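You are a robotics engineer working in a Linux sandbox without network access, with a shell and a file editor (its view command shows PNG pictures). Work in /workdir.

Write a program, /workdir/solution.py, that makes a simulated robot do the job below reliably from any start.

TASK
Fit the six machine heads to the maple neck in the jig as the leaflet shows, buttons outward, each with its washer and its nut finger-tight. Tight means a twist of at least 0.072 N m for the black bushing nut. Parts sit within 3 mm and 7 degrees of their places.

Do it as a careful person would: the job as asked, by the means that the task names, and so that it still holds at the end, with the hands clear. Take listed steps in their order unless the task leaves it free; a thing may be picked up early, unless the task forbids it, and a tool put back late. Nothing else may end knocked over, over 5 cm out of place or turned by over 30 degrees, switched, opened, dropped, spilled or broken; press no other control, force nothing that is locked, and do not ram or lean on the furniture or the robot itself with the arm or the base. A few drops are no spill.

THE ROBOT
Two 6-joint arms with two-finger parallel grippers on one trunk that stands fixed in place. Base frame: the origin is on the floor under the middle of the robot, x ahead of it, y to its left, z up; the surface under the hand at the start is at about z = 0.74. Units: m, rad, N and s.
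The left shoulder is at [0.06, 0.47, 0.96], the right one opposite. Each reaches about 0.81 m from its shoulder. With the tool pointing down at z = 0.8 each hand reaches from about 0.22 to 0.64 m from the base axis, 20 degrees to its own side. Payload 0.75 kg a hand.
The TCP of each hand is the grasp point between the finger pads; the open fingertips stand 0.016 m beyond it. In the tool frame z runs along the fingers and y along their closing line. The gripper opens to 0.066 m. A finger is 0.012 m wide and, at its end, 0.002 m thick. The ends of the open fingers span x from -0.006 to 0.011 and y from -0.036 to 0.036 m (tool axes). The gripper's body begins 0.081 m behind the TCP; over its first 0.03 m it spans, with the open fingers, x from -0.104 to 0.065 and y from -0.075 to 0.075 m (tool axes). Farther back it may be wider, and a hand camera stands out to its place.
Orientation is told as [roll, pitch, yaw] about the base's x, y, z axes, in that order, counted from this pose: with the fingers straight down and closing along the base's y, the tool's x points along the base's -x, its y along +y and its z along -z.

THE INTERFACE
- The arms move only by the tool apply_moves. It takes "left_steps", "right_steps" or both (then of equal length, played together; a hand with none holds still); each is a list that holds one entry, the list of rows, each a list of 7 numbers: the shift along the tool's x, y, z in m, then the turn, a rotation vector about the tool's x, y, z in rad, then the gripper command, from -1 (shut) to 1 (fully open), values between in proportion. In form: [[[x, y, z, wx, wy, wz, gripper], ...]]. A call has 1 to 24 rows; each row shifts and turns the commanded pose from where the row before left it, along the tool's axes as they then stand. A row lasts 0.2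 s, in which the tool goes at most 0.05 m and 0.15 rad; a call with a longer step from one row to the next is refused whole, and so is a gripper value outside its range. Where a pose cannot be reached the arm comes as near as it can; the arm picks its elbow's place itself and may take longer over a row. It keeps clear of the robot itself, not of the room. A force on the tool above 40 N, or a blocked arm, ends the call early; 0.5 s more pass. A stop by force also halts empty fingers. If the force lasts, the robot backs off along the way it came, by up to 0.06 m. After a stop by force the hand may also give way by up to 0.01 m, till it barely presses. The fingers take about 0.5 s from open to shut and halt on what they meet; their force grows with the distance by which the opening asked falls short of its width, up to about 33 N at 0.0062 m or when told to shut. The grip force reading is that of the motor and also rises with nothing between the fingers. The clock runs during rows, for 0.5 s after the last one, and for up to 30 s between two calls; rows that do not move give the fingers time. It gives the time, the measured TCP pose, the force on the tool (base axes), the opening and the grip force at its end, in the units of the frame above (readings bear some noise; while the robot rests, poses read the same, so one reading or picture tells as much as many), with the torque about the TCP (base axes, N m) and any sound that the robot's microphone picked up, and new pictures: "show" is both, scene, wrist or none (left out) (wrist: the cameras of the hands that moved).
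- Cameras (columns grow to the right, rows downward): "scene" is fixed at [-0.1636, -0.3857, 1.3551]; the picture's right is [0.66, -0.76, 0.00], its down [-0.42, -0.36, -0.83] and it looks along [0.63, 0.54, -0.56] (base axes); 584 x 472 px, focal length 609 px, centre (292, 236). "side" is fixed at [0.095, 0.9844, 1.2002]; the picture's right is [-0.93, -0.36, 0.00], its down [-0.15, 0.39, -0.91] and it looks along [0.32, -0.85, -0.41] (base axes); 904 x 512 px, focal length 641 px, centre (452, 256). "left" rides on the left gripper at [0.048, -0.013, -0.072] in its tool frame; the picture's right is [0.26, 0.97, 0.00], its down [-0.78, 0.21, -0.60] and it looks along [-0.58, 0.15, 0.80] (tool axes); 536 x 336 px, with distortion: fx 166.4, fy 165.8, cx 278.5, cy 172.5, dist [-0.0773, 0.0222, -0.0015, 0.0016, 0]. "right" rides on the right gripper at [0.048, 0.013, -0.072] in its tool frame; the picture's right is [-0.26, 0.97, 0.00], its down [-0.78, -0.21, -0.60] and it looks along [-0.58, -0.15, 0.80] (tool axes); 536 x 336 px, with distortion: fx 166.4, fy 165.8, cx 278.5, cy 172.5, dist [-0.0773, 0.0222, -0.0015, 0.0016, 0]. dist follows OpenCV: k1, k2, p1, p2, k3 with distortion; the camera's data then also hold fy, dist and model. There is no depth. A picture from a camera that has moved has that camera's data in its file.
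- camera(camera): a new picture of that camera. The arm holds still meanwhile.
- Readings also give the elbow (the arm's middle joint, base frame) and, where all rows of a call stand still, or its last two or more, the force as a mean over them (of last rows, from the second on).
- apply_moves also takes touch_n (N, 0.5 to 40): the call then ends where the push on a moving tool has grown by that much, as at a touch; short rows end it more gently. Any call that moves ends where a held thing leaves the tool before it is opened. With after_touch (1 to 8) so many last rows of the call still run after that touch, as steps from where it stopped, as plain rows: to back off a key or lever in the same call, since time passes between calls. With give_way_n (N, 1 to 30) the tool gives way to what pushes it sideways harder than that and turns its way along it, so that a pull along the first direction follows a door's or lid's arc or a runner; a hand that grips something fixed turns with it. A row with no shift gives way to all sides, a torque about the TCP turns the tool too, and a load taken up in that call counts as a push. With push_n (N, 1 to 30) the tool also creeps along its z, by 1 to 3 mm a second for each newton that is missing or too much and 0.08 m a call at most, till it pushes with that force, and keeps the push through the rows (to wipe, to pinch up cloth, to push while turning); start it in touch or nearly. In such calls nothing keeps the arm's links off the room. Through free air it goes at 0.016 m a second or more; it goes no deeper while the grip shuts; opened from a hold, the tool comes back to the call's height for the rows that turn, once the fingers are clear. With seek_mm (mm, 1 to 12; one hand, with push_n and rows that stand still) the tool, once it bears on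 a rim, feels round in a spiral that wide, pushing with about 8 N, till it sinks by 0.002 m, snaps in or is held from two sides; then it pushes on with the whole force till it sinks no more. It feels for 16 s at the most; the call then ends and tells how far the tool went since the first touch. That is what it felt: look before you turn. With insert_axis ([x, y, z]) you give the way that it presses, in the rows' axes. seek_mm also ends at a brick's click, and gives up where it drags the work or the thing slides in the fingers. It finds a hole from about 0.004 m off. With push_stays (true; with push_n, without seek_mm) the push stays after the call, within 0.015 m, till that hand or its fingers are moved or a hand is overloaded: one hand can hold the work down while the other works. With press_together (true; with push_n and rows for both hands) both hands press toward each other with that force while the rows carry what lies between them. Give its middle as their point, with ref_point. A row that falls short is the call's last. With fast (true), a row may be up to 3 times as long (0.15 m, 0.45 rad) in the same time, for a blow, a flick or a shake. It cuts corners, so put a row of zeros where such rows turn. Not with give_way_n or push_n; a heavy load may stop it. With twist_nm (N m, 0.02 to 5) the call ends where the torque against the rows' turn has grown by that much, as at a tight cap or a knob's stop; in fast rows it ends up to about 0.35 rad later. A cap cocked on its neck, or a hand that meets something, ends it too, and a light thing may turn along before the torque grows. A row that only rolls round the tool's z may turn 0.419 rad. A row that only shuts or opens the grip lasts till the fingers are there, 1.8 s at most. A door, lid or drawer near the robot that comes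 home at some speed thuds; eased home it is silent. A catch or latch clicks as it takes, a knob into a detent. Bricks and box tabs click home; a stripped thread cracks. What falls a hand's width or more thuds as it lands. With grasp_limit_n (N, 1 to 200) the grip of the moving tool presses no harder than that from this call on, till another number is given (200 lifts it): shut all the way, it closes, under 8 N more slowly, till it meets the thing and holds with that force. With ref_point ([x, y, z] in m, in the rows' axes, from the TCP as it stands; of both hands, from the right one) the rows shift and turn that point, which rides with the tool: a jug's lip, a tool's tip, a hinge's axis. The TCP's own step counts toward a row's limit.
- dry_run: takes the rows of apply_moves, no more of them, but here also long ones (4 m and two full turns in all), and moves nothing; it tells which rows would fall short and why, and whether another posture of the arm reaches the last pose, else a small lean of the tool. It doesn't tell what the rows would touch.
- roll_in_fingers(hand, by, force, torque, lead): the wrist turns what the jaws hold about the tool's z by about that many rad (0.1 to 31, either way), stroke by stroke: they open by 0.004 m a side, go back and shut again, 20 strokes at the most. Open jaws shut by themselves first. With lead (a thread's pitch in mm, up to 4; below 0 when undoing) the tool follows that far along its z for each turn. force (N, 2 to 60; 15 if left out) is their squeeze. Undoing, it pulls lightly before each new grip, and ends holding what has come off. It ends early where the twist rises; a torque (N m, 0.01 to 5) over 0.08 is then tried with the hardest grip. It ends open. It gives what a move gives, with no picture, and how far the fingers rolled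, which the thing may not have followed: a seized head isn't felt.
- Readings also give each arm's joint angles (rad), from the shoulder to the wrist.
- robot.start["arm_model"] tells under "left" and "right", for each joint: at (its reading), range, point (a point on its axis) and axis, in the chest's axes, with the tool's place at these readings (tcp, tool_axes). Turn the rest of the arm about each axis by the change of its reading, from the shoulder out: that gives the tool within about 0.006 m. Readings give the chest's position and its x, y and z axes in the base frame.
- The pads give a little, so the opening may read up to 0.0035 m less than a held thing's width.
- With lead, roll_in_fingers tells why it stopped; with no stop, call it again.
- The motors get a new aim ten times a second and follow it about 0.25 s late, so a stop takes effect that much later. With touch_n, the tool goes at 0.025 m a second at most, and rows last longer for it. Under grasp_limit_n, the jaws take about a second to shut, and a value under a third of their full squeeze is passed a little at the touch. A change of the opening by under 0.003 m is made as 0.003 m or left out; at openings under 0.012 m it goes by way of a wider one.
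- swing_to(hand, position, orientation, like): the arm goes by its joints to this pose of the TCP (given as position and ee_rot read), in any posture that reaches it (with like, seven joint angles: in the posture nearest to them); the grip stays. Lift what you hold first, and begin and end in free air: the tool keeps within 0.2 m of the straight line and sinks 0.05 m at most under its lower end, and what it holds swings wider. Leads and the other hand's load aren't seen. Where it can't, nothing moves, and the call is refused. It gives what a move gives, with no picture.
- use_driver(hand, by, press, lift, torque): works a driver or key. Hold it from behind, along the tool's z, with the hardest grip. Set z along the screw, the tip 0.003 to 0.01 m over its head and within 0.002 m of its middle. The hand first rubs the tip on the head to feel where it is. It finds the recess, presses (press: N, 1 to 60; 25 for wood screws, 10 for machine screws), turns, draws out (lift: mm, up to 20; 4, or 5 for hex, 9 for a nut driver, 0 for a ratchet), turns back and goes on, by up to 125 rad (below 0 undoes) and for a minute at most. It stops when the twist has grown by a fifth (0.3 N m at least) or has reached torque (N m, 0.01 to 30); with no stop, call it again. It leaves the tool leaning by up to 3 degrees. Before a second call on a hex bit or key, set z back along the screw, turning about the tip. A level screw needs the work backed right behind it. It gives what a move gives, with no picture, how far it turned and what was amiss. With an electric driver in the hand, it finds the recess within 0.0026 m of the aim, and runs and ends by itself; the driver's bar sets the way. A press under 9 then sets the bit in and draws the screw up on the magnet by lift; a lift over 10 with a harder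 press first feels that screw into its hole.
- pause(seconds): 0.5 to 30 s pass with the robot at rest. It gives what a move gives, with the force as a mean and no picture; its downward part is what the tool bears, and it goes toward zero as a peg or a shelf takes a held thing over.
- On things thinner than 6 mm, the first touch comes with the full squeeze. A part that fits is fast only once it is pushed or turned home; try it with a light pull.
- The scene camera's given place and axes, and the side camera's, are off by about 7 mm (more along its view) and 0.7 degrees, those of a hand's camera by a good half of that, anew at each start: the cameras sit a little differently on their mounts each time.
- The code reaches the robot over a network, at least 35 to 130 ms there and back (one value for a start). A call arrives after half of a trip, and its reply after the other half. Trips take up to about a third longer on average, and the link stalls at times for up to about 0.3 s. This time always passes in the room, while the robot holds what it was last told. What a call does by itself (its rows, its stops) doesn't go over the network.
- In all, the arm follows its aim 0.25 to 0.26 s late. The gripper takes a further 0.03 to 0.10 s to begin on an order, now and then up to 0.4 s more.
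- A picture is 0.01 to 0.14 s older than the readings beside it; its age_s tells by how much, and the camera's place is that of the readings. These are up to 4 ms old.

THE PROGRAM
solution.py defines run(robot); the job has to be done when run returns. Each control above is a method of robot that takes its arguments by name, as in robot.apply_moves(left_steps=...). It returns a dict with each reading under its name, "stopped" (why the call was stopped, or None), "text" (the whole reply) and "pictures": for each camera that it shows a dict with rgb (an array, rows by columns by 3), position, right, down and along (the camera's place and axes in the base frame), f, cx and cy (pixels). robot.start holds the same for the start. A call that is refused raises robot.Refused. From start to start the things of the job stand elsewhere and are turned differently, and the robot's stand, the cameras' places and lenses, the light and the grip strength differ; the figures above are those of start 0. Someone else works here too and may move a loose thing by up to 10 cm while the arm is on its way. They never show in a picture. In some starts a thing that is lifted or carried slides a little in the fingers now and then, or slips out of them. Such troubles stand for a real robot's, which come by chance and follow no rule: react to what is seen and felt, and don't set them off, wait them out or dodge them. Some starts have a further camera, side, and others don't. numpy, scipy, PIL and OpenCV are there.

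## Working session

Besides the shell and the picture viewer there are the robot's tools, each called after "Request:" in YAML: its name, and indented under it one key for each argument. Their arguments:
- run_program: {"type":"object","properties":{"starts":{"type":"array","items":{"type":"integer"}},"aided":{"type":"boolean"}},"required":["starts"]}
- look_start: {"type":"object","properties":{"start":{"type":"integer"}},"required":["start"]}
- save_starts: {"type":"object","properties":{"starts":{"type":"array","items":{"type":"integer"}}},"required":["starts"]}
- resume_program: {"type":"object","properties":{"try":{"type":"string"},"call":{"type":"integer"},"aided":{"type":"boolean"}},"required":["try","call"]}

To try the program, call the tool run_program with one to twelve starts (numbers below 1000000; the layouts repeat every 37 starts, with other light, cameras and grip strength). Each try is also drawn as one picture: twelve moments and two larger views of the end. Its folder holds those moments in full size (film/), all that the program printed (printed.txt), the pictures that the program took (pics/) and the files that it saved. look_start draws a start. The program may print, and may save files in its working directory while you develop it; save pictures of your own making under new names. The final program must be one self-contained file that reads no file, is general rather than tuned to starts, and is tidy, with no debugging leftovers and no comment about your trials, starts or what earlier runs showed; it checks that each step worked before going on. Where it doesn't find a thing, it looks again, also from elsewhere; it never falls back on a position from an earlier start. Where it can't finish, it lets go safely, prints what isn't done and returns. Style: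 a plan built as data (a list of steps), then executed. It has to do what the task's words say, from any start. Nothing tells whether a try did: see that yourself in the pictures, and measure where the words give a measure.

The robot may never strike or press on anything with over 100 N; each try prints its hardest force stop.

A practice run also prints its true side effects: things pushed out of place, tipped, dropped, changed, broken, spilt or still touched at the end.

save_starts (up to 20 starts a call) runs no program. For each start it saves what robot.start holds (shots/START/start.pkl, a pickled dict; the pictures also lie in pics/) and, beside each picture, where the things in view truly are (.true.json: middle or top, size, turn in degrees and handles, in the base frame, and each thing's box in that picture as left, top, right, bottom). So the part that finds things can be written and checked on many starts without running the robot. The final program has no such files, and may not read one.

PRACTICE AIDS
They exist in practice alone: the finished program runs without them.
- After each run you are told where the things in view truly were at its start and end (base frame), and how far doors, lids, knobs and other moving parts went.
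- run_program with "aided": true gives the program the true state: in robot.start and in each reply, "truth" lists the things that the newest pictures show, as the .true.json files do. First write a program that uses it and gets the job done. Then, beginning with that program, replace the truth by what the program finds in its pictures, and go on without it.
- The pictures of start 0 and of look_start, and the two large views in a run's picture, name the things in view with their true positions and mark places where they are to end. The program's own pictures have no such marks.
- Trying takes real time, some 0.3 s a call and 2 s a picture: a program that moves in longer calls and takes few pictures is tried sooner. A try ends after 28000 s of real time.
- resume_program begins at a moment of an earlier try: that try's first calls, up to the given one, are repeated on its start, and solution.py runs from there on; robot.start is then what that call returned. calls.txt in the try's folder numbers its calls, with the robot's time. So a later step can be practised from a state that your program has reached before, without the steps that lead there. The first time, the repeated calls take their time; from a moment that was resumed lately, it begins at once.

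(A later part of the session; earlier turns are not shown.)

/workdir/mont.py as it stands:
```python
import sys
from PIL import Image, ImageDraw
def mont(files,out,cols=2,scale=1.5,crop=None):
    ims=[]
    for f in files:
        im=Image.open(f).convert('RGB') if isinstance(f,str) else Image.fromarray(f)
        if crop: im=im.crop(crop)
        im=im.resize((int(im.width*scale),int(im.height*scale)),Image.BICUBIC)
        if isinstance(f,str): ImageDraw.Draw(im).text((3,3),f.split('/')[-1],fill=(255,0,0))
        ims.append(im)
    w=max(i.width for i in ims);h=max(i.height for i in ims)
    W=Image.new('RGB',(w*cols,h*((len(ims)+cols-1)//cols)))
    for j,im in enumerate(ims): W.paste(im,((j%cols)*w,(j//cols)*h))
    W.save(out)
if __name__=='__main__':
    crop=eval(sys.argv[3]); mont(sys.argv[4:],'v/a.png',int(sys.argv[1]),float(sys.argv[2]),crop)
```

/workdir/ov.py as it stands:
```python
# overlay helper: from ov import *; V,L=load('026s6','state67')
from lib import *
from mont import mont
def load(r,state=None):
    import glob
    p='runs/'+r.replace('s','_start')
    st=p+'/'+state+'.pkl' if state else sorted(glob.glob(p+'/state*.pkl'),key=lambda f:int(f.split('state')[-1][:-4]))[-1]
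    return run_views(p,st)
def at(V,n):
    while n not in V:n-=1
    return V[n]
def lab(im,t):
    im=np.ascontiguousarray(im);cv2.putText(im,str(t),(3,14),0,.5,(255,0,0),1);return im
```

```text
truly, at the end (base frame, m): maple guitar neck middle [0.46, 0.194, 0.778], turned -90.0 degrees; black machine head middle [0.424, -0.044, 0.775], turned 87.0 degrees; steel washer middle [0.484, -0.003, 0.78], turned 71.0 degrees; black machine head middle [0.425, -0.086, 0.775], turned 87.0 degrees; steel washer middle [0.44, -0.045, 0.78], turned 65.0 degrees; black machine head middle [0.5, -0.088, 0.775], turned -93.0 degrees; steel washer middle [0.44, -0.087, 0.78], turned 149.0 degrees; black machine head middle [0.499, -0.003, 0.775], turned -92.0 degrees; steel washer middle [0.485, -0.045, 0.78], turned 66.0 degrees; black machine head middle [0.5, -0.046, 0.775], turned -93.0 degrees; steel washer middle [0.485, -0.087, 0.78], turned 143.0 degrees; black machine head middle [0.424, -0.002, 0.775], turned 88.0 degrees; steel washer middle [0.44, -0.003, 0.78], turned 158.0 degrees; black bushing nut middle [0.484, -0.045, 0.784], turned 79.0 degrees; black bushing nut middle [0.484, -0.003, 0.784], turned 180.0 degrees; black bushing nut middle [0.44, -0.045, 0.784], turned 84.0 degrees
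)
[1581]   5.79 0 120 [1.1, 1.0, 0.5] [1.1, -0.4, 1.6] [0.0, 0.2, -0.9] [13.3] [13.3, 13.3, 13.6, 14.3] 0.22 ([-19.8, 1.7, 44.1], 84.0, 0)
[1586]   6.10 0 7 [-2.0, 1.1, -2.9] [-0.6, 1.1, -1.4] [0.2, 0.3, -0.7] [14.3] [15.0] 0.15 ([-19.8, 1.7, 44.1], 84.0, 0)
[1589]   on post nut [-0.6, -0.1, 40.3] 19 0.63 ([-19.8, 1.7, 44.1], 84.0, 0)
[1589]   on post nut [0.3, 0.1, 46.3] 15 0.49 ([-19.8, 1.7, 44.1], 84.0, 0)
[1589] == stand clear 3066 real 4765
All six machine heads are fitted.
[1594] cpu 74
                                                                                                                                                                                                                                                                                                                                                                                                                                                                                                                                                                                                                                                                                                                                                                                                                                                                                                                                                                                                                                                                                                                                                                                                                                                                                                                                                                                                                                                                                                                                                                                                                                                                                                                                                                                                                                                                                                                                                                              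                                                                                                  .

start 65: the program ran to its end; ended at 1084 s after 422 calls; force stops 0; side effects: none; picture: runs/031_start65/film.png
truly, at the start (base frame, m): maple guitar neck middle [0.6, 0.116, 0.753], turned -91.0 degrees; black machine head middle [0.366, 0.252, 0.763], turned -12.0 degrees; steel washer middle [0.354, 0.046, 0.741], turned 121.0 degrees; black machine head middle [0.341, 0.156, 0.763], turned 38.0 degrees; steel washer middle [0.332, -0.004, 0.741], turned 98.0 degrees; black machine head middle [0.332, 0.403, 0.763], turned 168.0 degrees; steel washer middle [0.377, -0.085, 0.741], turned 91.0 degrees; black machine head middle [0.275, 0.165, 0.763], turned 17.0 degrees; steel washer middle [0.343, -0.147, 0.741], turned 76.0 degrees; black machine head middle [0.294, 0.338, 0.763], turned 102.0 degrees; steel washer middle [0.383, -0.139, 0.741], turned 103.0 degrees; black machine head middle [0.278, 0.406, 0.763], turned -19.0 degrees; steel washer middle [0.402, -0.247, 0.741], turned 100.0 degrees; black bushing nut middle [0.353, 0.306, 0.743], turned -174.0 degrees; black bushing nut middle [0.471, -0.221, 0.743], turned -83.0 degrees; black bushing nut middle [0.375, 0.093, 0.743], turned 147.0 degrees
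truly, at the end (base frame, m): maple guitar neck middle [0.6, 0.116, 0.753], turned -91.0 degrees; black machine head middle [0.349, -0.071, 0.75], turned 10.0 degrees; steel washer middle [0.38, 0.066, 0.741], turned 153.0 degrees; black machine head middle [0.424, -0.053, 0.775], turned 90.0 degrees; steel washer middle [0.332, -0.004, 0.741], turned 98.0 degrees; black machine head middle [0.5, -0.095, 0.775], turned -89.0 degrees; steel washer middle [0.377, -0.085, 0.741], turned 91.0 degrees; black machine head middle [0.499, -0.053, 0.775], turned -90.0 degrees; steel washer middle [0.343, -0.147, 0.741], turned 76.0 degrees; black machine head middle [0.5, -0.137, 0.775], turned -89.0 degrees; steel washer middle [0.383, -0.139, 0.741], turned 103.0 degrees; black machine head middle [0.424, -0.095, 0.775], turned 90.0 degrees; steel washer middle [0.402, -0.247, 0.741], turned 100.0 degrees; black bushing nut middle [0.353, 0.306, 0.743], turned -174.0 degrees; black bushing nut middle [0.471, -0.221, 0.743], turned -83.0 degrees; black bushing nut middle [0.375, 0.093, 0.743], turned 147.0 degrees
the machine head is not where it was
[418] == recover 1068 real 1059
[418] == stand clear 1068 real 1059
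Not done: seat machine head 6, refine the calibration, lay the heel on its rest, lower the neck over the posts, align the neck, fit washer 1, fit washer 2, fit washer 3, fit washer 4, fit washer 5, fit washer 6, start nut 1, tighten nut 1, start nut 2, tighten nut 2, start nut 3, tighten nut 3, start nut 4, tighten nut 4, start nut 5, tighten nut 5, start nut 6, tighten nut 6
[422] cpu 165
                                                                                                                                                                                                                                                                                                                                                                                                                                                                                                                                                                                                                                                                                                                                                                                                                                                                                                                                                                                                                                                                                                                                                                                                                                                                                                                                                                                                                                                                                                                                                                                                                                                                                                                                                                                                                                                                                                                                                                                                                                                                                .

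start 67: the program ran to its end; ended at 3093 s after 1489 calls; force stops 0; side effects: none; picture: runs/031_start67/film.png
truly, at the start (base frame, m): maple guitar neck middle [0.57, 0.095, 0.753], turned -88.0 degrees; black machine head middle [0.282, 0.545, 0.763], turned 169.0 degrees; steel washer middle [0.359, 0.034, 0.741], turned 89.0 degrees; black machine head middle [0.322, 0.206, 0.763], turned -143.0 degrees; steel washer middle [0.361, -0.068, 0.741], turned 78.0 degrees; black machine head middle [0.351, 0.313, 0.763], turned -138.0 degrees; steel washer middle [0.368, -0.025, 0.741], turned 108.0 degrees; black machine head middle [0.371, 0.486, 0.763], turned -36.0 degrees; steel washer middle [0.37, -0.148, 0.741], turned 77.0 degrees; black machine head middle [0.274, 0.441, 0.763], turned 47.0 degrees; steel washer middle [0.332, -0.106, 0.741], turned 97.0 degrees; black machine head middle [0.396, 0.195, 0.763], turned -165.0 degrees; steel washer middle [0.32, -0.204, 0.741], turned 115.0 degrees; black bushing nut middle [0.312, 0.115, 0.743], turned 117.0 degrees; black bushing nut middle [0.295, 0.311, 0.743], turned -119.0 degrees; black bushing nut middle [0.388, -0.221, 0.743], turned -115.0 degrees
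truly, at the end (base frame, m): maple guitar neck middle [0.462, 0.144, 0.778], turned -90.0 degrees; black machine head middle [0.424, -0.136, 0.775], turned 87.0 degrees; steel washer middle [0.44, -0.053, 0.78], turned 81.0 degrees; black machine head middle [0.425, -0.052, 0.775], turned 89.0 degrees; steel washer middle [0.484, -0.053, 0.78], turned 96.0 degrees; black machine head middle [0.5, -0.138, 0.775], turned -93.0 degrees; steel washer middle [0.484, -0.137, 0.78], turned 80.0 degrees; black machine head middle [0.5, -0.096, 0.775], turned -93.0 degrees; steel washer middle [0.44, -0.137, 0.78], turned 49.0 degrees; black machine head middle [0.425, -0.095, 0.775], turned 89.0 degrees; steel washer middle [0.484, -0.095, 0.78], turned 109.0 degrees; black machine head middle [0.499, -0.053, 0.775], turned -91.0 degrees; steel washer middle [0.44, -0.096, 0.78], turned 146.0 degrees; black bushing nut middle [0.44, -0.095, 0.784], turned 87.0 degrees; black bushing nut middle [0.44, -0.053, 0.784], turned -25.0 degrees; black bushing nut middle [0.484, -0.137, 0.784], turned -115.0 degrees
]   6.04 0 22 [1.1, 3.0, -0.0] [0.2, 1.1, 1.7] [0.2, 0.8, 0.2] [13.3] [13.3, 13.7, 14.2] 0.22 ([-20.3, 44.3, 43.8], -18.0, 0)
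[1481]   6.08 16 31 [-0.6, -1.4, -3.4] [-0.1, -0.5, -0.3] [0.3, 0.3, 0.3] [13.7] [13.7, 14.4] 0.18 ([-20.3, 44.3, 43.8], -25.0, 0)
[1484]   on post nut [0.4, 0.5, 40.6] 61 0.7 ([-20.3, 44.3, 43.8], -25.0, 0)
[1484]   on post nut [0.7, -1.4, 45.4] 7 0.68 ([-20.3, 44.3, 43.8], -25.0, 0)
[1484] == stand clear 3084 real 4729
All six machine heads are fitted.
[1489] cpu 135
                                                                                                                                                                                                                                                                                                                                                                                                                                                                                                                                                                                                                                                                                                                                                                                                                                                                                                                                                                                                                                                                                                                                                                                                                                                                                                                                                                                                                                                                                                                                                                                                                                                                                                                                                                                                                                                                                                                                                                                                                                                                                .

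start 38: the program ran to its end; ended at 3269 s after 1682 calls; force stops 0; side effects: none; picture: runs/031_start38/film.png
truly, at the start (base frame, m): maple guitar neck middle [0.6, 0.223, 0.753], turned -91.0 degrees; black machine head middle [0.301, 0.424, 0.763], turned -56.0 degrees; steel washer middle [0.378, 0.083, 0.741], turned 60.0 degrees; black machine head middle [0.4, 0.396, 0.763], turned -30.0 degrees; steel washer middle [0.334, 0.065, 0.741], turned 92.0 degrees; black machine head middle [0.329, 0.554, 0.763], turned -41.0 degrees; steel washer middle [0.337, 0.002, 0.741], turned 79.0 degrees; black machine head middle [0.265, 0.539, 0.763], turned 162.0 degrees; steel washer middle [0.374, -0.037, 0.741], turned 98.0 degrees; black machine head middle [0.375, 0.318, 0.763], turned 150.0 degrees; steel washer middle [0.284, -0.013, 0.741], turned 85.0 degrees; black machine head middle [0.35, 0.239, 0.763], turned 131.0 degrees; steel washer middle [0.368, -0.132, 0.741], turned 114.0 degrees; black bushing nut middle [0.302, 0.353, 0.743], turned -140.0 degrees; black bushing nut middle [0.337, 0.181, 0.743], turned 149.0 degrees; black bushing nut middle [0.391, 0.145, 0.743], turned -116.0 degrees
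truly, at the end (base frame, m): maple guitar neck middle [0.463, 0.245, 0.778], turned -90.0 degrees; black machine head middle [0.424, 0.048, 0.775], turned 86.0 degrees; steel washer middle [0.484, 0.005, 0.78], turned -1.0 degrees; black machine head middle [0.5, 0.004, 0.775], turned -92.0 degrees; steel washer middle [0.441, 0.005, 0.78], turned -106.0 degrees; black machine head middle [0.424, -0.036, 0.775], turned 87.0 degrees; steel washer middle [0.484, -0.037, 0.78], turned 33.0 degrees; black machine head middle [0.499, 0.047, 0.775], turned -92.0 degrees; steel washer middle [0.44, -0.037, 0.78], turned 179.0 degrees; black machine head middle [0.424, 0.006, 0.775], turned 87.0 degrees; steel washer middle [0.44, 0.047, 0.78], turned -158.0 degrees; black machine head middle [0.5, -0.037, 0.775], turned -93.0 degrees; steel washer middle [0.484, 0.048, 0.78], turned 158.0 degrees; black bushing nut middle [0.44, 0.047, 0.784], turned -131.0 degrees; black bushing nut middle [0.44, -0.037, 0.784], turned 76.0 degrees; black bushing nut middle [0.484, 0.047, 0.784], turned -127.0 degrees
.2, -0.8, -0.3] [0.2, -0.8, -0.3] [-0.1, -0.2, 0.3] [13.2] [13.2, 13.5, 13.5, 13.8] 0.24 ([-20.0, 48.8, 43.4], -125.0, 0)
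[1674]   6.12 26 42 [1.3, -0.4, -0.5] [1.3, -0.4, -0.5] [0.5, 0.1, -0.1] [13.5] [13.8, 14.4] 0.26 ([-20.0, 48.8, 43.4], -131.0, 0)
[1677]   on post nut [0.1, -0.3, 40.5] 28 0.59 ([-20.0, 48.8, 43.4], -131.0, 0)
[1677]   on post nut [-0.9, -0.8, 45.5] 22 0.4 ([-20.0, 48.8, 43.4], -131.0, 0)
[1677] == stand clear 3259 real 5333
All six machine heads are fitted.
[1682] cpu 71
                                                                                                                                                                                                                                                                                                                                                                                                                                                                                                                                                                                                                                                                                                                                                                                                                                                                                                                                                                                                                                                                                                                                                                                                                                                                                                                                                                                                                                                                                                                                                                                                                                                                                                                                                                                                                                                                                                                                                                                                                                                                                .

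start 39: the program ran to its end; ended at 3235 s after 1667 calls; force stops 0; side effects: none; picture: runs/031_start39/film.png
truly, at the start (base frame, m): maple guitar neck middle [0.598, 0.178, 0.753], turned -89.0 degrees; black machine head middle [0.285, 0.391, 0.763], turned -6.0 degrees; steel washer middle [0.338, 0.177, 0.741], turned 75.0 degrees; black machine head middle [0.375, 0.625, 0.763], turned -148.0 degrees; steel washer middle [0.342, 0.084, 0.741], turned 83.0 degrees; black machine head middle [0.317, 0.455, 0.763], turned 75.0 degrees; steel washer middle [0.363, 0.003, 0.741], turned 75.0 degrees; black machine head middle [0.371, 0.34, 0.763], turned -37.0 degrees; steel washer middle [0.358, -0.053, 0.741], turned 88.0 degrees; black machine head middle [0.346, 0.521, 0.763], turned 160.0 degrees; steel washer middle [0.356, 0.045, 0.741], turned 110.0 degrees; black machine head middle [0.309, 0.269, 0.763], turned -36.0 degrees; steel washer middle [0.349, -0.096, 0.741], turned 95.0 degrees; black bushing nut middle [0.323, 0.216, 0.743], turned -80.0 degrees; black bushing nut middle [0.379, 0.246, 0.743], turned -150.0 degrees; black bushing nut middle [0.398, 0.067, 0.743], turned 45.0 degrees
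truly, at the end (base frame, m): maple guitar neck middle [0.463, 0.244, 0.778], turned -90.0 degrees; black machine head middle [0.424, 0.006, 0.775], turned 87.0 degrees; steel washer middle [0.44, 0.004, 0.78], turned -58.0 degrees; black machine head middle [0.5, -0.038, 0.775], turned -91.0 degrees; steel washer middle [0.484, 0.047, 0.78], turned 132.0 degrees; black machine head middle [0.5, 0.005, 0.775], turned -91.0 degrees; steel washer middle [0.44, -0.037, 0.78], turned -121.0 degrees; black machine head middle [0.5, 0.047, 0.775], turned -92.0 degrees; steel washer middle [0.483, 0.006, 0.78], turned -38.0 degrees; black machine head middle [0.424, 0.048, 0.775], turned 87.0 degrees; steel washer middle [0.44, 0.047, 0.78], turned 101.0 degrees; black machine head middle [0.424, -0.036, 0.775], turned 87.0 degrees; steel washer middle [0.461, -0.021, 0.78], turned 58.0 degrees; black bushing nut middle [0.44, 0.047, 0.784], turned -76.0 degrees; black bushing nut middle [0.44, 0.005, 0.784], turned -142.0 degrees; black bushing nut middle [0.484, -0.037, 0.782], turned -60.0 degrees
 165 [0.8, -0.6, -0.5] [0.8, -0.6, -0.5] [-0.2, 0.1, -0.5] [13.2] [13.2, 13.4, 13.6, 14.4] 0.27 ([-17.8, 47.3, 44.3], -76.0, 0)
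[1659]   6.15 37 45 [0.5, -1.1, -0.6] [0.5, -1.1, -0.6] [0.3, -0.1, -0.3] [13.6] [14.4] 0.27 ([-17.8, 47.3, 44.3], -76.0, 0)
[1662]   on post nut [-0.1, -0.4, 40.6] 14 0.86 ([-17.8, 47.3, 44.3], -76.0, 0)
[1662]   on post nut [-1.5, -0.6, 45.6] 14 0.47 ([-17.8, 47.3, 44.3], -76.0, 0)
[1662] == stand clear 3226 real 5160
All six machine heads are fitted.
[1667] cpu 66
                                                                                                                                                                                                                                                                                                                                                                                                                                                                                                                                                                                                                                                                                                                                                                                                                                                                                                                                                                                                                                                                                                                                                                                                                                                                                                                                                                                                                                                                                                                                                                                                                                                                                                                                                                                                                                                                                                                                                                                                                                                                                .

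start 47: the program ran to its end; ended at 2960 s after 1461 calls; force stops 0; side effects: none; picture: runs/031_start47/film.png
truly, at the start (base frame, m): maple guitar neck middle [0.531, 0.169, 0.753], turned -92.0 degrees; black machine head middle [0.41, 0.657, 0.763], turned 135.0 degrees; steel washer middle [0.336, 0.159, 0.741], turned 121.0 degrees; black machine head middle [0.278, 0.317, 0.763], turned 167.0 degrees; steel washer middle [0.218, 0.137, 0.741], turned 84.0 degrees; black machine head middle [0.281, 0.23, 0.763], turned 174.0 degrees; steel washer middle [0.314, 0.018, 0.741], turned 105.0 degrees; black machine head middle [0.253, 0.5, 0.763], turned 29.0 degrees; steel washer middle [0.233, 0.016, 0.741], turned 87.0 degrees; black machine head middle [0.289, 0.147, 0.763], turned 170.0 degrees; steel washer middle [0.292, -0.032, 0.741], turned 68.0 degrees; black machine head middle [0.294, 0.429, 0.763], turned 152.0 degrees; steel washer middle [0.36, -0.112, 0.741], turned 111.0 degrees; black bushing nut middle [0.325, 0.199, 0.743], turned 15.0 degrees; black bushing nut middle [0.32, 0.3, 0.743], turned 32.0 degrees; black bushing nut middle [0.296, -0.086, 0.743], turned -34.0 degrees
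truly, at the end (base frame, m): maple guitar neck middle [0.411, 0.244, 0.778], turned -90.0 degrees; black machine head middle [0.45, 0.047, 0.775], turned -91.0 degrees; steel washer middle [0.391, -0.037, 0.78], turned 99.0 degrees; black machine head middle [0.374, 0.006, 0.775], turned 88.0 degrees; steel washer middle [0.39, 0.005, 0.78], turned -172.0 degrees; black machine head middle [0.449, -0.036, 0.775], turned -90.0 degrees; steel washer middle [0.434, 0.005, 0.78], turned 85.0 degrees; black machine head middle [0.375, -0.036, 0.775], turned 88.0 degrees; steel washer middle [0.39, 0.047, 0.78], turned -148.0 degrees; black machine head middle [0.45, 0.004, 0.775], turned -92.0 degrees; steel washer middle [0.434, 0.048, 0.78], turned 92.0 degrees; black machine head middle [0.375, 0.047, 0.775], turned 89.0 degrees; steel washer middle [0.434, -0.037, 0.78], turned 134.0 degrees; black bushing nut middle [0.39, -0.037, 0.784], turned 91.0 degrees; black bushing nut middle [0.434, 0.047, 0.784], turned 40.0 degrees; black bushing nut middle [0.433, -0.036, 0.784], turned -33.0 degrees
48]   5.71 0 158 [2.8, -3.4, 0.1] [1.0, -1.0, 1.3] [0.4, -1.4, 0.6] [13.2] [13.3, 13.3, 13.4, 14.2] 0.24 ([20.0, 42.0, 44.2], 40.0, 0)
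[1454]   6.13 31 39 [-1.0, 0.3, -2.8] [-0.1, -0.3, -0.4] [-0.3, -0.5, -0.3] [13.6] [14.2] 0.24 ([20.0, 42.0, 44.2], 40.0, 0)
[1457]   on post nut [0.2, -0.4, 40.6] 11 0.79 ([20.0, 42.0, 44.2], 40.0, 0)
[1457]   on post nut [-1.4, -0.9, 45.5] 8 0.8 ([20.0, 42.0, 44.2], 40.0, 0)
[1457] == stand clear 2952 real 5003
All six machine heads are fitted.
[1461] cpu 68
                                                                                                                                                                                                                                                                                                                                                                                                                                                                                                                                                                                                                                                                                                                                                                                                                                                                                                                                                                                                                                                                                                                                                                                                                                                                                                                                                                                                                                                                                                                                                                                                                                                                                                                                                                                                                                                                                                                                                                                                                                                                                .

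start 69: the program ran to its end; ended at 3006 s after 1506 calls; force stops 0; side effects: none; picture: runs/031_start69/film.png
truly, at the start (base frame, m): maple guitar neck middle [0.573, 0.334, 0.753], turned -87.0 degrees; black machine head middle [0.321, 0.501, 0.763], turned -161.0 degrees; steel washer middle [0.274, 0.278, 0.741], turned 97.0 degrees; black machine head middle [0.372, 0.263, 0.763], turned 94.0 degrees; steel washer middle [0.299, 0.176, 0.749], turned 87.0 degrees; black machine head middle [0.313, 0.59, 0.763], turned 149.0 degrees; steel washer middle [0.343, 0.099, 0.741], turned 92.0 degrees; black machine head middle [0.372, 0.625, 0.763], turned -1.0 degrees; steel washer middle [0.342, -0.006, 0.741], turned 95.0 degrees; black machine head middle [0.396, 0.435, 0.763], turned 28.0 degrees; steel washer middle [0.338, -0.045, 0.741], turned 65.0 degrees; black machine head middle [0.353, 0.154, 0.763], turned -107.0 degrees; steel washer middle [0.33, -0.09, 0.741], turned 92.0 degrees; black bushing nut middle [0.343, 0.316, 0.743], turned -163.0 degrees; black bushing nut middle [0.401, 0.34, 0.743], turned -43.0 degrees; black bushing nut middle [0.38, 0.074, 0.743], turned 31.0 degrees
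truly, at the end (base frame, m): maple guitar neck middle [0.462, 0.294, 0.778], turned -90.0 degrees; black machine head middle [0.424, 0.098, 0.775], turned 87.0 degrees; steel washer middle [0.44, 0.055, 0.78], turned 88.0 degrees; black machine head middle [0.424, 0.014, 0.775], turned 88.0 degrees; steel washer middle [0.484, 0.097, 0.78], turned 100.0 degrees; black machine head middle [0.425, 0.055, 0.775], turned 88.0 degrees; steel washer middle [0.44, 0.013, 0.78], turned 102.0 degrees; black machine head middle [0.5, 0.054, 0.775], turned -91.0 degrees; steel washer middle [0.483, 0.013, 0.78], turned 103.0 degrees; black machine head middle [0.499, 0.096, 0.775], turned -93.0 degrees; steel washer middle [0.483, 0.055, 0.78], turned -38.0 degrees; black machine head middle [0.5, 0.012, 0.775], turned -93.0 degrees; steel washer middle [0.44, 0.097, 0.78], turned 11.0 degrees; black bushing nut middle [0.484, 0.097, 0.784], turned 164.0 degrees; black bushing nut middle [0.44, 0.055, 0.784], turned -77.0 degrees; black bushing nut middle [0.44, 0.097, 0.784], turned 156.0 degrees
165 [0.3, -0.9, -1.8] [0.3, -0.9, -1.8] [0.2, 0.5, -1.7] [13.2] [13.2, 13.2, 13.5, 13.8] 0.32 ([-26.3, 43.5, 43.1], 157.0, 0)
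[1499]   6.16 41 57 [0.4, -0.2, -2.7] [0.0, 0.7, 0.2] [1.4, -0.3, 0.8] [13.5] [13.8, 14.5] 0.33 ([-26.3, 43.5, 43.1], 156.0, 0)
[1502]   on post nut [-0.4, -0.3, 40.5] 8 0.85 ([-26.3, 43.5, 43.1], 156.0, 0)
[1502]   on post nut [-1.7, -0.5, 45.5] 11 0.71 ([-26.3, 43.5, 43.1], 156.0, 0)
[1502] == stand clear 2998 real 4771
All six machine heads are fitted.
[1506] cpu 68
                                                                                                                                                                                                                                                                                                                                                                                                                                                                                                                                                                                                                                                                                                                                                                                                                                                                                                                                                                                                                                                                                                                                                                                                                                                                                                                                                                                                                                                                                                                                                                                                                                                                                                                                                                                                                                                                                                                                                                                                                                                                                .

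start 46: the program ran to its end; ended at 3317 s after 2000 calls; force stops 0; side effects: none; picture: runs/031_start46/film.png
truly, at the start (base frame, m): maple guitar neck middle [0.684, 0.269, 0.753], turned -90.0 degrees; black machine head middle [0.42, 0.556, 0.763], turned 43.0 degrees; steel washer middle [0.48, 0.149, 0.741], turned 110.0 degrees; black machine head middle [0.368, 0.569, 0.763], turned 176.0 degrees; steel washer middle [0.476, 0.249, 0.741], turned 76.0 degrees; black machine head middle [0.475, 0.616, 0.763], turned 103.0 degrees; steel washer middle [0.431, 0.177, 0.741], turned 80.0 degrees; black machine head middle [0.48, 0.433, 0.763], turned -144.0 degrees; steel washer middle [0.365, 0.065, 0.741], turned 89.0 degrees; black machine head middle [0.416, 0.288, 0.763], turned -24.0 degrees; steel washer middle [0.456, 0.059, 0.741], turned 79.0 degrees; black machine head middle [0.383, 0.362, 0.763], turned 41.0 degrees; steel washer middle [0.4, -0.068, 0.741], turned 93.0 degrees; black bushing nut middle [0.434, 0.223, 0.743], turned 178.0 degrees; black bushing nut middle [0.451, 0.019, 0.743], turned 126.0 degrees; black bushing nut middle [0.457, -0.04, 0.743], turned -151.0 degrees
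truly, at the end (base frame, m): maple guitar neck middle [0.562, 0.295, 0.778], turned -90.0 degrees; black machine head middle [0.599, 0.097, 0.775], turned -91.0 degrees; steel washer middle [0.583, 0.056, 0.78], turned 49.0 degrees; black machine head middle [0.524, 0.098, 0.775], turned 88.0 degrees; steel washer middle [0.54, 0.098, 0.78], turned 142.0 degrees; black machine head middle [0.524, 0.013, 0.775], turned 89.0 degrees; steel washer middle [0.583, 0.097, 0.78], turned 125.0 degrees; black machine head middle [0.6, 0.013, 0.775], turned -91.0 degrees; steel washer middle [0.54, 0.013, 0.78], turned -102.0 degrees; black machine head middle [0.599, 0.055, 0.775], turned -90.0 degrees; steel washer middle [0.584, 0.014, 0.78], turned 47.0 degrees; black machine head middle [0.524, 0.056, 0.775], turned 87.0 degrees; steel washer middle [0.54, 0.055, 0.78], turned 78.0 degrees; black bushing nut middle [0.54, 0.013, 0.784], turned -140.0 degrees; black bushing nut middle [0.584, 0.097, 0.784], turned 109.0 degrees; black bushing nut middle [0.584, 0.055, 0.784], turned -134.0 degrees
 109.0, 0)
[1988]   6.13 0 15 [-1.3, 1.6, 0.9] [-0.4, 1.1, 0.3] [-1.0, 0.2, 0.5] [13.8] [14.1, 14.7] 0.21 ([20.9, 45.9, 44.0], 109.0, 0)
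[1992]   6.14 5 13 [-1.3, 0.1, 1.6] [-1.3, 0.1, 1.6] [-1.5, -0.0, 1.6] [13.9] [14.6] 0.11 ([20.9, 45.9, 44.0], 109.0, 0)
[1995]   on post nut [-0.6, 0.0, 40.1] 25 0.86 ([20.9, 45.9, 44.0], 109.0, 0)
[1995]   on post nut [0.1, 0.4, 46.3] 21 0.44 ([20.9, 45.9, 44.0], 109.0, 0)
[1995] == stand clear 3308 real 5658
All six machine heads are fitted.
[2000] cpu 63
                                                                                                                                                                                                                                                                                                                                                                                                                                                                                                                                                                                                                                                                                                                                                                                                                                                                                                                                                                                                                                                                                                                                                                                                                                                                                                                                                                                                                                                                                                                                                                                                                                                                                                                                                                                                                                                                                                                                                                                                                                                                                .

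start 60: the program ran to its end; ended at 3835 s after 1997 calls; force stops 0; side effects: none; picture: runs/031_start60/film.png
truly, at the start (base frame, m): maple guitar neck middle [0.689, 0.128, 0.753], turned -89.0 degrees; black machine head middle [0.461, 0.344, 0.763], turned 12.0 degrees; steel washer middle [0.408, 0.163, 0.741], turned 83.0 degrees; black machine head middle [0.441, 0.546, 0.763], turned -73.0 degrees; steel washer middle [0.48, -0.066, 0.741], turned 79.0 degrees; black machine head middle [0.394, 0.387, 0.763], turned 117.0 degrees; steel washer middle [0.414, 0.046, 0.741], turned 93.0 degrees; black machine head middle [0.451, 0.261, 0.763], turned -23.0 degrees; steel washer middle [0.467, -0.131, 0.741], turned 66.0 degrees; black machine head middle [0.363, 0.325, 0.763], turned 140.0 degrees; steel washer middle [0.491, -0.172, 0.741], turned 109.0 degrees; black machine head middle [0.449, 0.18, 0.763], turned -169.0 degrees; steel washer middle [0.467, -0.221, 0.741], turned 72.0 degrees; black bushing nut middle [0.457, 0.1, 0.743], turned 77.0 degrees; black bushing nut middle [0.448, -0.183, 0.743], turned 1.0 degrees; black bushing nut middle [0.454, 0.011, 0.743], turned 128.0 degrees
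truly, at the end (base frame, m): maple guitar neck middle [0.561, 0.145, 0.778], turned -90.0 degrees; black machine head middle [0.524, -0.052, 0.775], turned 87.0 degrees; steel washer middle [0.584, -0.053, 0.78], turned -21.0 degrees; black machine head middle [0.599, -0.095, 0.775], turned -91.0 degrees; steel washer middle [0.539, -0.096, 0.78], turned 35.0 degrees; black machine head middle [0.524, -0.095, 0.775], turned 88.0 degrees; steel washer middle [0.54, -0.137, 0.78], turned 67.0 degrees; black machine head middle [0.6, -0.054, 0.775], turned -92.0 degrees; steel washer middle [0.584, -0.137, 0.78], turned 56.0 degrees; black machine head middle [0.524, -0.136, 0.775], turned 87.0 degrees; steel washer middle [0.54, -0.053, 0.78], turned 91.0 degrees; black machine head middle [0.6, -0.138, 0.775], turned -92.0 degrees; steel washer middle [0.583, -0.095, 0.78], turned 22.0 degrees; black bushing nut middle [0.54, -0.053, 0.784], turned 72.0 degrees; black bushing nut middle [0.54, -0.137, 0.784], turned 2.0 degrees; black bushing nut middle [0.584, -0.137, 0.784], turned 110.0 degrees
04 0 30 [-0.4, -1.0, 0.0] [-0.4, -1.0, 0.0] [-0.0, -0.1, 0.1] [13.1] [13.1, 13.1, 13.3, 13.7] 0.2 ([-26.8, 44.0, 44.4], 76.0, 0)
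[1989]   6.12 27 44 [-0.1, 0.4, 0.1] [-0.1, 0.4, 0.1] [-0.3, -0.4, 0.0] [13.5] [13.9, 14.4] 0.19 ([-26.8, 44.0, 44.4], 72.0, 0)
[1992]   on post nut [-0.3, 0.1, 40.3] 44 0.68 ([-26.8, 44.0, 44.4], 72.0, 0)
[1992]   on post nut [0.5, 0.4, 46.6] 40 0.38 ([-26.8, 44.0, 44.4], 72.0, 0)
[1992] == stand clear 3826 real 5708
All six machine heads are fitted.
[1997] cpu 177
                                                                                                                                                                                                                                                                                                                                                                                                                                                                                                                                                                                                                                                                                                                                                                                                                                                                                                                                                                                                                                                                                                                                                                                                                                                                                                                                                                                                                                                                                                                                                                                                                                                                                                                                                                                                                                                                                                                                                                                                                                                                                .

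start 43: the program ran to its end; ended at 3304 s after 1691 calls; force stops 0; side effects: none; picture: runs/031_start43/film.png
truly, at the start (base frame, m): maple guitar neck middle [0.651, 0.089, 0.753], turned -90.0 degrees; black machine head middle [0.414, 0.42, 0.763], turned -113.0 degrees; steel washer middle [0.345, 0.089, 0.746], turned 88.0 degrees; black machine head middle [0.412, 0.303, 0.763], turned -8.0 degrees; steel washer middle [0.406, 0.06, 0.741], turned 73.0 degrees; black machine head middle [0.363, 0.37, 0.763], turned 89.0 degrees; steel washer middle [0.332, -0.024, 0.741], turned 96.0 degrees; black machine head middle [0.397, 0.496, 0.763], turned 18.0 degrees; steel washer middle [0.423, 0.024, 0.741], turned 85.0 degrees; black machine head middle [0.43, 0.222, 0.763], turned 27.0 degrees; steel washer middle [0.332, -0.06, 0.741], turned 82.0 degrees; black machine head middle [0.415, -0.111, 0.763], turned -47.0 degrees; steel washer middle [0.391, -0.177, 0.741], turned 118.0 degrees; black bushing nut middle [0.369, 0.271, 0.743], turned -52.0 degrees; black bushing nut middle [0.441, 0.059, 0.743], turned 171.0 degrees; black bushing nut middle [0.352, 0.158, 0.743], turned -96.0 degrees
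truly, at the end (base frame, m): maple guitar neck middle [0.511, 0.144, 0.778], turned -90.0 degrees; black machine head middle [0.55, -0.096, 0.775], turned -93.0 degrees; steel washer middle [0.534, -0.052, 0.78], turned 49.0 degrees; black machine head middle [0.475, -0.136, 0.775], turned 88.0 degrees; steel washer middle [0.49, -0.137, 0.78], turned 68.0 degrees; black machine head middle [0.55, -0.138, 0.775], turned -93.0 degrees; steel washer middle [0.49, -0.095, 0.78], turned -21.0 degrees; black machine head middle [0.475, -0.094, 0.775], turned 88.0 degrees; steel washer middle [0.535, -0.095, 0.78], turned 48.0 degrees; black machine head middle [0.474, -0.052, 0.775], turned 87.0 degrees; steel washer middle [0.49, -0.053, 0.78], turned -73.0 degrees; black machine head middle [0.55, -0.054, 0.775], turned -93.0 degrees; steel washer middle [0.534, -0.137, 0.78], turned 118.0 degrees; black bushing nut middle [0.49, -0.053, 0.784], turned -151.0 degrees; black bushing nut middle [0.49, -0.137, 0.784], turned -165.0 degrees; black bushing nut middle [0.49, -0.095, 0.784], turned -59.0 degrees
[-0.1, -1.4, -0.2] [-0.1, -1.4, -0.2] [-1.7, 0.5, -0.3] [13.3] [13.3, 13.5, 13.7, 14.5] 0.24 ([-21.2, 48.7, 43.9], -151.0, 0)
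[1684]   6.12 44 52 [-1.0, -1.3, 0.6] [0.3, 0.0, 0.3] [-0.2, -0.5, -0.1] [13.7] [14.3] 0.22 ([-21.2, 48.7, 43.9], -151.0, 0)
[1687]   on post nut [-0.1, -0.3, 40.2] 54 0.59 ([-21.2, 48.7, 43.9], -151.0, 0)
[1687]   on post nut [-0.3, 0.1, 46.0] -16 0.4 ([-21.2, 48.7, 43.9], -151.0, 0)
[1687] == stand clear 3295 real 4907
All six machine heads are fitted.
[1691] cpu 114
                                                                                                                                                                                                                                                                                                                                                                                                                                                                                                                                                                                                                                                                                                                                                                                                                                                                                                                                                                                                                                                                                                                                                                                                                                                                                                                                                                                                                                                                                                                                                                                                                                                                                                                                                                                                                                                                                                                                                                                                                                                                                .
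```

```bash
cd /workdir && cp -r src src_bak8_031 2>/dev/null; rm -rf src_bak8_031; for s in 44 54 63 65 67 38 39 47 69 46 60 43; do echo "--- $s"; grep -a -v '^\[' runs/031_start$s/printed.txt | grep -a -v '^ ' | cut -c1-130; done; cat pr.sh calls.py pv.py
```

```text
--- 44
seat machine head 1: the left hand does not reach [0. 0. 0.]
seat machine head 5: the machine head does not sit well in the fingers
seat machine head 6: no machine head is found within reach
seat machine head 6: no hand reaches [0. 0. 0.]
seat machine head 6: no hand reaches [0. 0. 0.]
seat machine head 6: no hand reaches [0. 0. 0.]
seat machine head 6: no hand reaches [0. 0. 0.]
seat machine head 6: no hand reaches [0. 0. 0.]
seat machine head 6: no hand reaches [0. 0. 0.]
seat machine head 6: no hand reaches [0. 0. 0.]
Not done: seat machine head 6, refine the calibration, lay the heel on its rest, lower the neck over the posts, align the neck, fi
--- 54
fit washer 5: the fingers missed the washer
fit washer 5: the fingers missed the washer
start nut 2: the nut is not where it was
All six machine heads are fitted.
--- 63
fit washer 5: the right arm was stopped: stopped in row 3 (right hand): the held thing left the tool; the commanded pose is now th
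All six machine heads are fitted.
--- 65
seat machine head 2: the machine head does not sit well in the fingers
seat machine head 2: the right arm was stopped: stopped in row 8 (right hand): the held thing left the tool; the commanded pose is
seat machine head 2: the machine head does not come down on the bench
seat machine head 2: the machine head does not come down on the bench
seat machine head 4: the machine head does not come down on the bench
seat machine head 6: no machine head is found within reach
seat machine head 6: the right hand does not reach [-0.1  0.1  0. ]
seat machine head 6: the right hand does not reach [-0.1  0.1  0. ]
seat machine head 6: the right hand does not reach [-0.1  0.1  0. ]
seat machine head 6: the right hand does not reach [-0.1  0.1  0. ]
seat machine head 6: the right hand does not reach [-0.1  0.1  0. ]
seat machine head 6: no machine head is found within reach
seat machine head 6: the machine head is not where it was
Not done: seat machine head 6, refine the calibration, lay the heel on its rest, lower the neck over the posts, align the neck, fi
--- 67
seat machine head 2: the machine head does not sit well in the fingers
fit washer 3: the right arm was stopped: stopped in row 3 (right hand): the held thing left the tool; the commanded pose is now th
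start nut 2: the nut is not where it was
All six machine heads are fitted.
--- 38
fit washer 2: the washer is not where it was
All six machine heads are fitted.
--- 39
fit washer 1: the right arm was stopped: stopped in row 12 (right hand): the held thing left the tool; the commanded pose is now t
All six machine heads are fitted.
--- 47
fit washer 6: the washer is not where it was
All six machine heads are fitted.
--- 69
fit washer 2: the left arm was stopped: stopped in row 1 (left hand): the held thing left the tool; the commanded pose is now the 
All six machine heads are fitted.
--- 46
fit washer 5: the fingers missed the washer
All six machine heads are fitted.
--- 60
fit washer 1: the right arm was stopped: stopped in row 3 (right hand): the held thing left the tool; the commanded pose is now th
fit washer 1: the washer is not where it was
fit washer 2: the right arm was stopped: stopped in row 16 (right hand): the held thing left the tool; the commanded pose is now t
fit washer 2: the right arm was stopped: stopped in row 3 (right hand): the held thing left the tool; the commanded pose is now th
fit washer 3: the right arm was stopped: stopped in row 5 (right hand): the held thing left the tool; the commanded pose is now th
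fit washer 3: the right arm was stopped: stopped in row 3 (right hand): the held thing left the tool; the commanded pose is now th
fit washer 3: the fingers missed the washer
fit washer 3: the right arm was stopped: stopped in row 1 (right hand): the held thing left the tool; the commanded pose is now th
fit washer 3: the fingers missed the washer
fit washer 3: the left arm was stopped: stopped in row 11 (left hand): the held thing left the tool; the commanded pose is now the
fit washer 6: no washer is found within reach
All six machine heads are fitted.
--- 43
seat machine head 5: the machine head does not come down on the bench
All six machine heads are fitted.
#!/bin/bash
# pr.sh 027s7 from to [width]
r=$(echo $1 | sed 's/s/_start/'); sed 's/np.float64//g' runs/$r/printed.txt | awk -v a=$2 -v b=$3 '{if (match($0,/^\[[0-9]+\]/)) n=substr($0,2,RLENGTH-2)+0; if (n>=a && n<=b) print}' | grep -v '^ *\.$' | cut -c1-${4:-170}
# calls.py 027s23 from to [word]: pose of the moved hand per call
from ov import *
import glob
r=sys.argv[1];a,b=int(sys.argv[2]),int(sys.argv[3]);p='runs/'+r.replace('s','_start');L=read_log(p);R=FakeRobot(L[0][2])
job=load_state(R,sorted(glob.glob(p+'/state*.pkl'),key=lambda f:int(f.split('state')[-1][:-4]))[-1])
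for n in range(a,min(b+1,len(L))):
    name,kw,rep=L[n];arm=job.arms['right_steps' in kw];arm.read(rep);P=arm.pose;rows=kw[arm.side+'_steps'][0]
    t=tru(arm,sys.argv[4],P[:3,3],rep) if len(sys.argv)>4 and rep.get('pictures') else ''
    print(n,round(rep['t']),arm.side[0],len(rows),mm(P[:3,3]),'hd',round(hand_heading(P)/DEG),'tilt',round(np.arccos(-P[2,2])/DEG),'roll',round(np.arcsin(P[2,1])/DEG,1),'w',mm(arm.width),round((rows[-1][6]+1)*33),np.round(arm.efforts(),1),'P'*bool(rep.get('pictures')),(rep['stopped'] or '')[:90],rep.get('sound') or '',t)
import sys,pickle,numpy as np,cv2
from mont import mont
def read_log(path):
    out=[]
    with open(path+'/log.pkl','rb') as f:
        while True:
            try: out.append(pickle.load(f))
            except EOFError: return out
# usage: pv.py cols scale run:n,n,n run:n
cols,scale=int(sys.argv[1]),float(sys.argv[2]);ims=[]
for a in sys.argv[3:]:
    r,ns=a.split(':');L=read_log('runs/'+r.replace('s','_start'))
    for n in ns.split(','):
        n=int(n)
        while not L[n][2].get('pictures'):n-=1
        for k,p in L[n][2]['pictures'].items():
            im=np.ascontiguousarray(p['rgb']).astype(np.uint8).copy();cv2.putText(im,f'{r}:{n} {k}',(3,14),0,.45,(255,0,0),1);ims.append(im)
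mont(ims,'v/a.png',cols,scale)
```

```bash
cd /workdir && grep -a -n '== fit washer\|== start nut\|== recover' runs/031_start39/printed.txt | cut -c1-80; ./pr.sh 031s39 560 860 200 | grep -a -v 'touch\|swoop' | head -90
```

```text
119:[337] == fit washer 1 764 real 654
126:[350] == recover 790 real 675
129:[356] == fit washer 1 806 real 693
135:[369] == fit washer 2 835 real 720
153:[414] == fit washer 3 902 real 805
164:[435] == fit washer 4 932 real 854
176:[466] == fit washer 5 979 real 946
187:[496] == fit washer 6 1022 real 1054
203:[539] == start nut 1 1071 real 1214
245:[808] == start nut 2 1539 real 2236
284:[1001] == start nut 3 1910 real 2810
322:[1167] == start nut 4 2245 real 3345
355:[1328] == start nut 5 2565 real 4186
393:[1497] == start nut 6 2910 real 4695
[561]   centred [0.1, -0.2, 53.0] [ 0.  -1.5 -1.2] 13.4 ([26.6, -37.4, 57.3], 179.0, 1)
[568]   down [-0.3, 0.3, 45.9] [-0.4 -4.1 -2.8] 13.4 ([26.6, -36.4, 50.3], 179.0, 0)
[569]   stirred [-0.7, -0.1, 45.5] [-0.2 -4.6 -1.7] 13.4 ([25.6, -36.4, 50.3], 179.0, 0)
[570]   turned 90 [-0.8, -0.7, -1.1] [-0.6 -2.2 -1.1] 13.4 ([25.6, -37.4, 50.3], 89.0, 1)
[571] == tighten nut 1 1126 real 1454
[571] strokes 1.3 right 120.0 12 105
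[578]   0.25 47 120 [-0.9, 1.8, -0.1] [-1.3, 0.2, -0.4] [0.3, -0.0, -0.6] [13.2] [13.2] -0.06 ([26.6, -36.4, 50.3], 16.0, 1)
[582]   0.45 0 120 [0.4, 0.2, -0.4] [0.4, 0.2, -0.4] [0.1, -0.3, -0.5] [13.2] [13.2] 0.06 ([26.6, -36.4, 49.3], -104.0, 0)
[586]   0.79 0 120 [0.4, -0.4, -0.4] [0.4, -0.4, -0.4] [-0.3, -0.3, -0.3] [13.2] [13.2] 0.05 ([26.6, -36.4, 49.3], 135.0, 0)
[590]   1.12 0 120 [-0.8, -0.6, -0.8] [-0.8, -0.6, -0.8] [-0.3, -0.3, -0.6] [13.2] [13.2] 0.05 ([26.6, -36.4, 49.3], 16.0, 0)
[594]   1.45 0 120 [-0.9, -0.9, -0.4] [-0.9, -0.9, -0.4] [-0.8, -0.0, -0.6] [13.2] [13.2] 0.01 ([26.6, -36.4, 48.3], -104.0, 0)
[604]   1.79 0 120 [-1.4, -1.1, -0.8] [-0.6, -0.8, -2.2] [-0.3, 0.0, 0.7] [13.2] [13.2] 0.0 ([26.6, -36.4, 51.3], 136.0, 1)
[611]   2.12 0 120 [1.9, 0.9, 6.2] [0.4, 0.7, 1.2] [0.7, -0.4, -0.6] [13.2] [13.2] 0.01 ([26.6, -36.4, 48.3], 16.0, 0)
[620]   2.45 0 120 [-2.3, 0.4, -3.3] [-0.4, -0.3, -1.6] [-0.7, -0.4, -2.1] [13.2] [13.2] 0.05 ([26.6, -36.4, 47.3], -104.0, 0)
[629]   2.79 0 120 [-1.0, -1.3, -3.2] [-0.5, -0.2, 0.0] [-0.2, -0.4, -0.1] [13.2] [13.2] -0.03 ([26.6, -36.4, 47.3], 136.0, 0)
[633]   3.12 0 120 [-0.4, -0.7, 0.4] [-0.4, -0.7, 0.4] [-0.6, -0.2, -0.0] [13.2] [13.2] 0.0 ([26.6, -36.4, 47.3], 16.0, 0)
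[637]   3.45 0 120 [-0.6, -0.4, -0.1] [-0.6, -0.4, -0.1] [-0.5, -0.3, 0.3] [13.2] [13.2] 0.02 ([25.6, -36.4, 46.3], -104.0, 0)
[645]   3.79 0 120 [-0.5, -1.4, -0.7] [1.0, 0.5, 0.8] [-0.4, -0.5, 0.1] [13.2] [13.2] 0.02 ([25.6, -36.4, 46.3], 135.0, 0)
[650]   4.12 0 120 [-1.8, -1.7, -1.5] [-0.1, -0.4, 0.6] [-0.3, -0.5, 0.1] [13.2] [13.2] 0.01 ([25.6, -36.4, 46.3], 16.0, 0)
[655]   4.45 0 120 [-1.4, -1.7, -1.5] [-0.9, -0.8, -0.8] [-0.6, -0.5, -1.1] [13.2] [13.2] 0.0 ([25.6, -36.4, 45.3], -104.0, 0)
[660]   4.79 0 120 [-0.8, -2.0, -1.5] [-0.2, -1.0, -1.1] [-1.1, -0.3, -1.4] [13.2] [13.2] 0.06 ([25.6, -36.4, 45.3], 136.0, 0)
[669]   5.12 0 120 [-0.9, -3.1, -1.9] [0.4, 0.5, -0.2] [-0.2, -0.4, -0.3] [13.2] [13.2] -0.03 ([25.6, -36.4, 45.3], 16.0, 1)
[680]   5.45 0 120 [-1.1, -1.1, 1.1] [-0.7, -0.6, 0.4] [-2.0, 0.0, -1.1] [13.2] [13.2, 13.2, 13.2, 13.2] -0.02 ([25.6, -36.4, 44.3], -105.0, 1)
[700]   5.79 0 120 [-1.4, -1.8, -0.5] [-1.0, -0.6, -0.2] [-1.1, -0.7, -0.5] [13.2] [13.2, 13.2, 13.2, 13.2] 0.0 ([25.6, -37.4, 44.3], 135.0, 1)
[721]   6.12 0 120 [-1.6, -2.9, 0.0] [-0.1, -1.4, -0.6] [-1.7, -0.5, -1.2] [13.2] [13.2, 13.2, 13.2, 13.2] -0.05 ([25.6, -36.4, 45.3], 16.0, 1)
[743]   6.45 0 120 [0.1, -1.2, 3.1] [-1.3, -0.3, -0.8] [-1.3, -0.3, 1.1] [13.2] [13.2, 13.2, 13.2, 13.2] 0.07 ([25.6, -36.4, 45.3], -105.0, 2)
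[764]   6.79 0 120 [0.5, -0.9, 5.8] [-0.4, -0.5, -0.5] [-1.2, -0.4, -0.9] [13.2] [13.2, 13.2, 13.2, 13.2] 0.05 ([25.6, -36.4, 43.3], 136.0, 1)
[783]   7.12 0 120 [-0.4, -0.9, 1.8] [-0.4, -0.9, 1.8] [-0.6, -0.5, 1.2] [13.2] [13.2, 13.2, 13.2, 13.2] 0.04 ([25.6, -36.4, 43.3], 16.0, 0)
[799]   7.45 0 90 [-1.1, -1.8, 1.4] [-0.9, -0.5, 1.5] [-1.7, -1.1, 0.7] [13.2] [13.2, 13.2, 13.6, 14.0] 0.16 ([25.6, -36.4, 42.3], -61.0, 0)
[805]   7.69 25 32 [-0.9, -1.9, 2.3] [0.6, -0.4, 0.9] [-0.7, -0.7, 1.2] [13.8] [14.4] 0.13 ([25.6, -36.4, 42.3], -62.0, 0)
[808]   on post nut [-0.6, -0.8, 39.6] 28 0.92 ([25.6, -36.4, 42.3], -62.0, 0)
[808]   on post nut [-0.6, -0.9, 45.5] -3 0.34 ([25.6, -36.4, 42.3], -62.0, 0)
[808] == start nut 2 1539 real 2236
[808] carry nut 1.7 left 18 0 0 [-102.7, 131.1, 0.2] [22.0, 0.0, 40.0]
[813]   hover [-0.6, 0.1, -0.0] 0.96 1.0 ([-135.6, 215.8, 3.3], -80.0, 0)
[818]   near [0.6, -0.1, 0.0] 1.0
[819]   gripped 13.6 [1.8, -1.0, 1.7] [1.4, -0.8, 1.6]
[823]   in hand [0.4, 0.0, -0.0] [ 0.  0. -0.] 1.0 13.4 [25.5, 1.6, 75.6] ([25.6, -36.4, 42.3], -62.0, 0)
[829]   over [-0.4, 0.1, 54.7] [ 0.  -1.7 -0.7] ([25.6, -36.4, 42.3], -62.0, 0)
[829]   centred [-0.4, 0.1, 54.7] [ 0.  -1.7 -0.7] 13.4 ([25.6, -36.4, 42.3], -62.0, 0)
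[836]   down [-0.0, 0.6, 46.4] [ 0.3 -2.8 -0. ] 13.4 ([26.6, -36.4, 43.3], -62.0, 0)
[837]   stirred [0.1, 0.3, 45.9] [ 0.1 -3.2 -2.5] 13.4 ([26.6, -36.4, 42.3], -62.0, 0)
[838]   turned 90 [-0.4, 0.5, -0.7] [-0.3 -3.7 -2.4] 13.4 ([26.6, -36.4, 42.3], -62.0, 0)
[839] == tighten nut 2 1593 real 2293
[839] strokes 2.3 left 120.0 30 15
[846]   0.25 46 120 [0.9, 0.7, -1.3] [0.9, 0.7, -1.3] [-0.6, 1.1, -1.7] [13.2] [13.2] 0.16 ([26.6, -36.4, 43.3], -61.0, 0)
[851]   0.46 0 120 [-0.7, 2.3, -0.9] [-0.6, -0.1, -0.9] [-0.6, 1.0, -1.0] [13.2] [13.2] 0.1 ([26.6, -36.4, 43.3], -61.0, 0)
[856]   0.79 0 120 [0.0, 2.1, -0.1] [0.4, 0.1, -1.6] [-0.7, 1.1, -1.9] [13.2] [13.2] 0.1 ([26.6, -36.4, 43.3], -61.0, 0)
```

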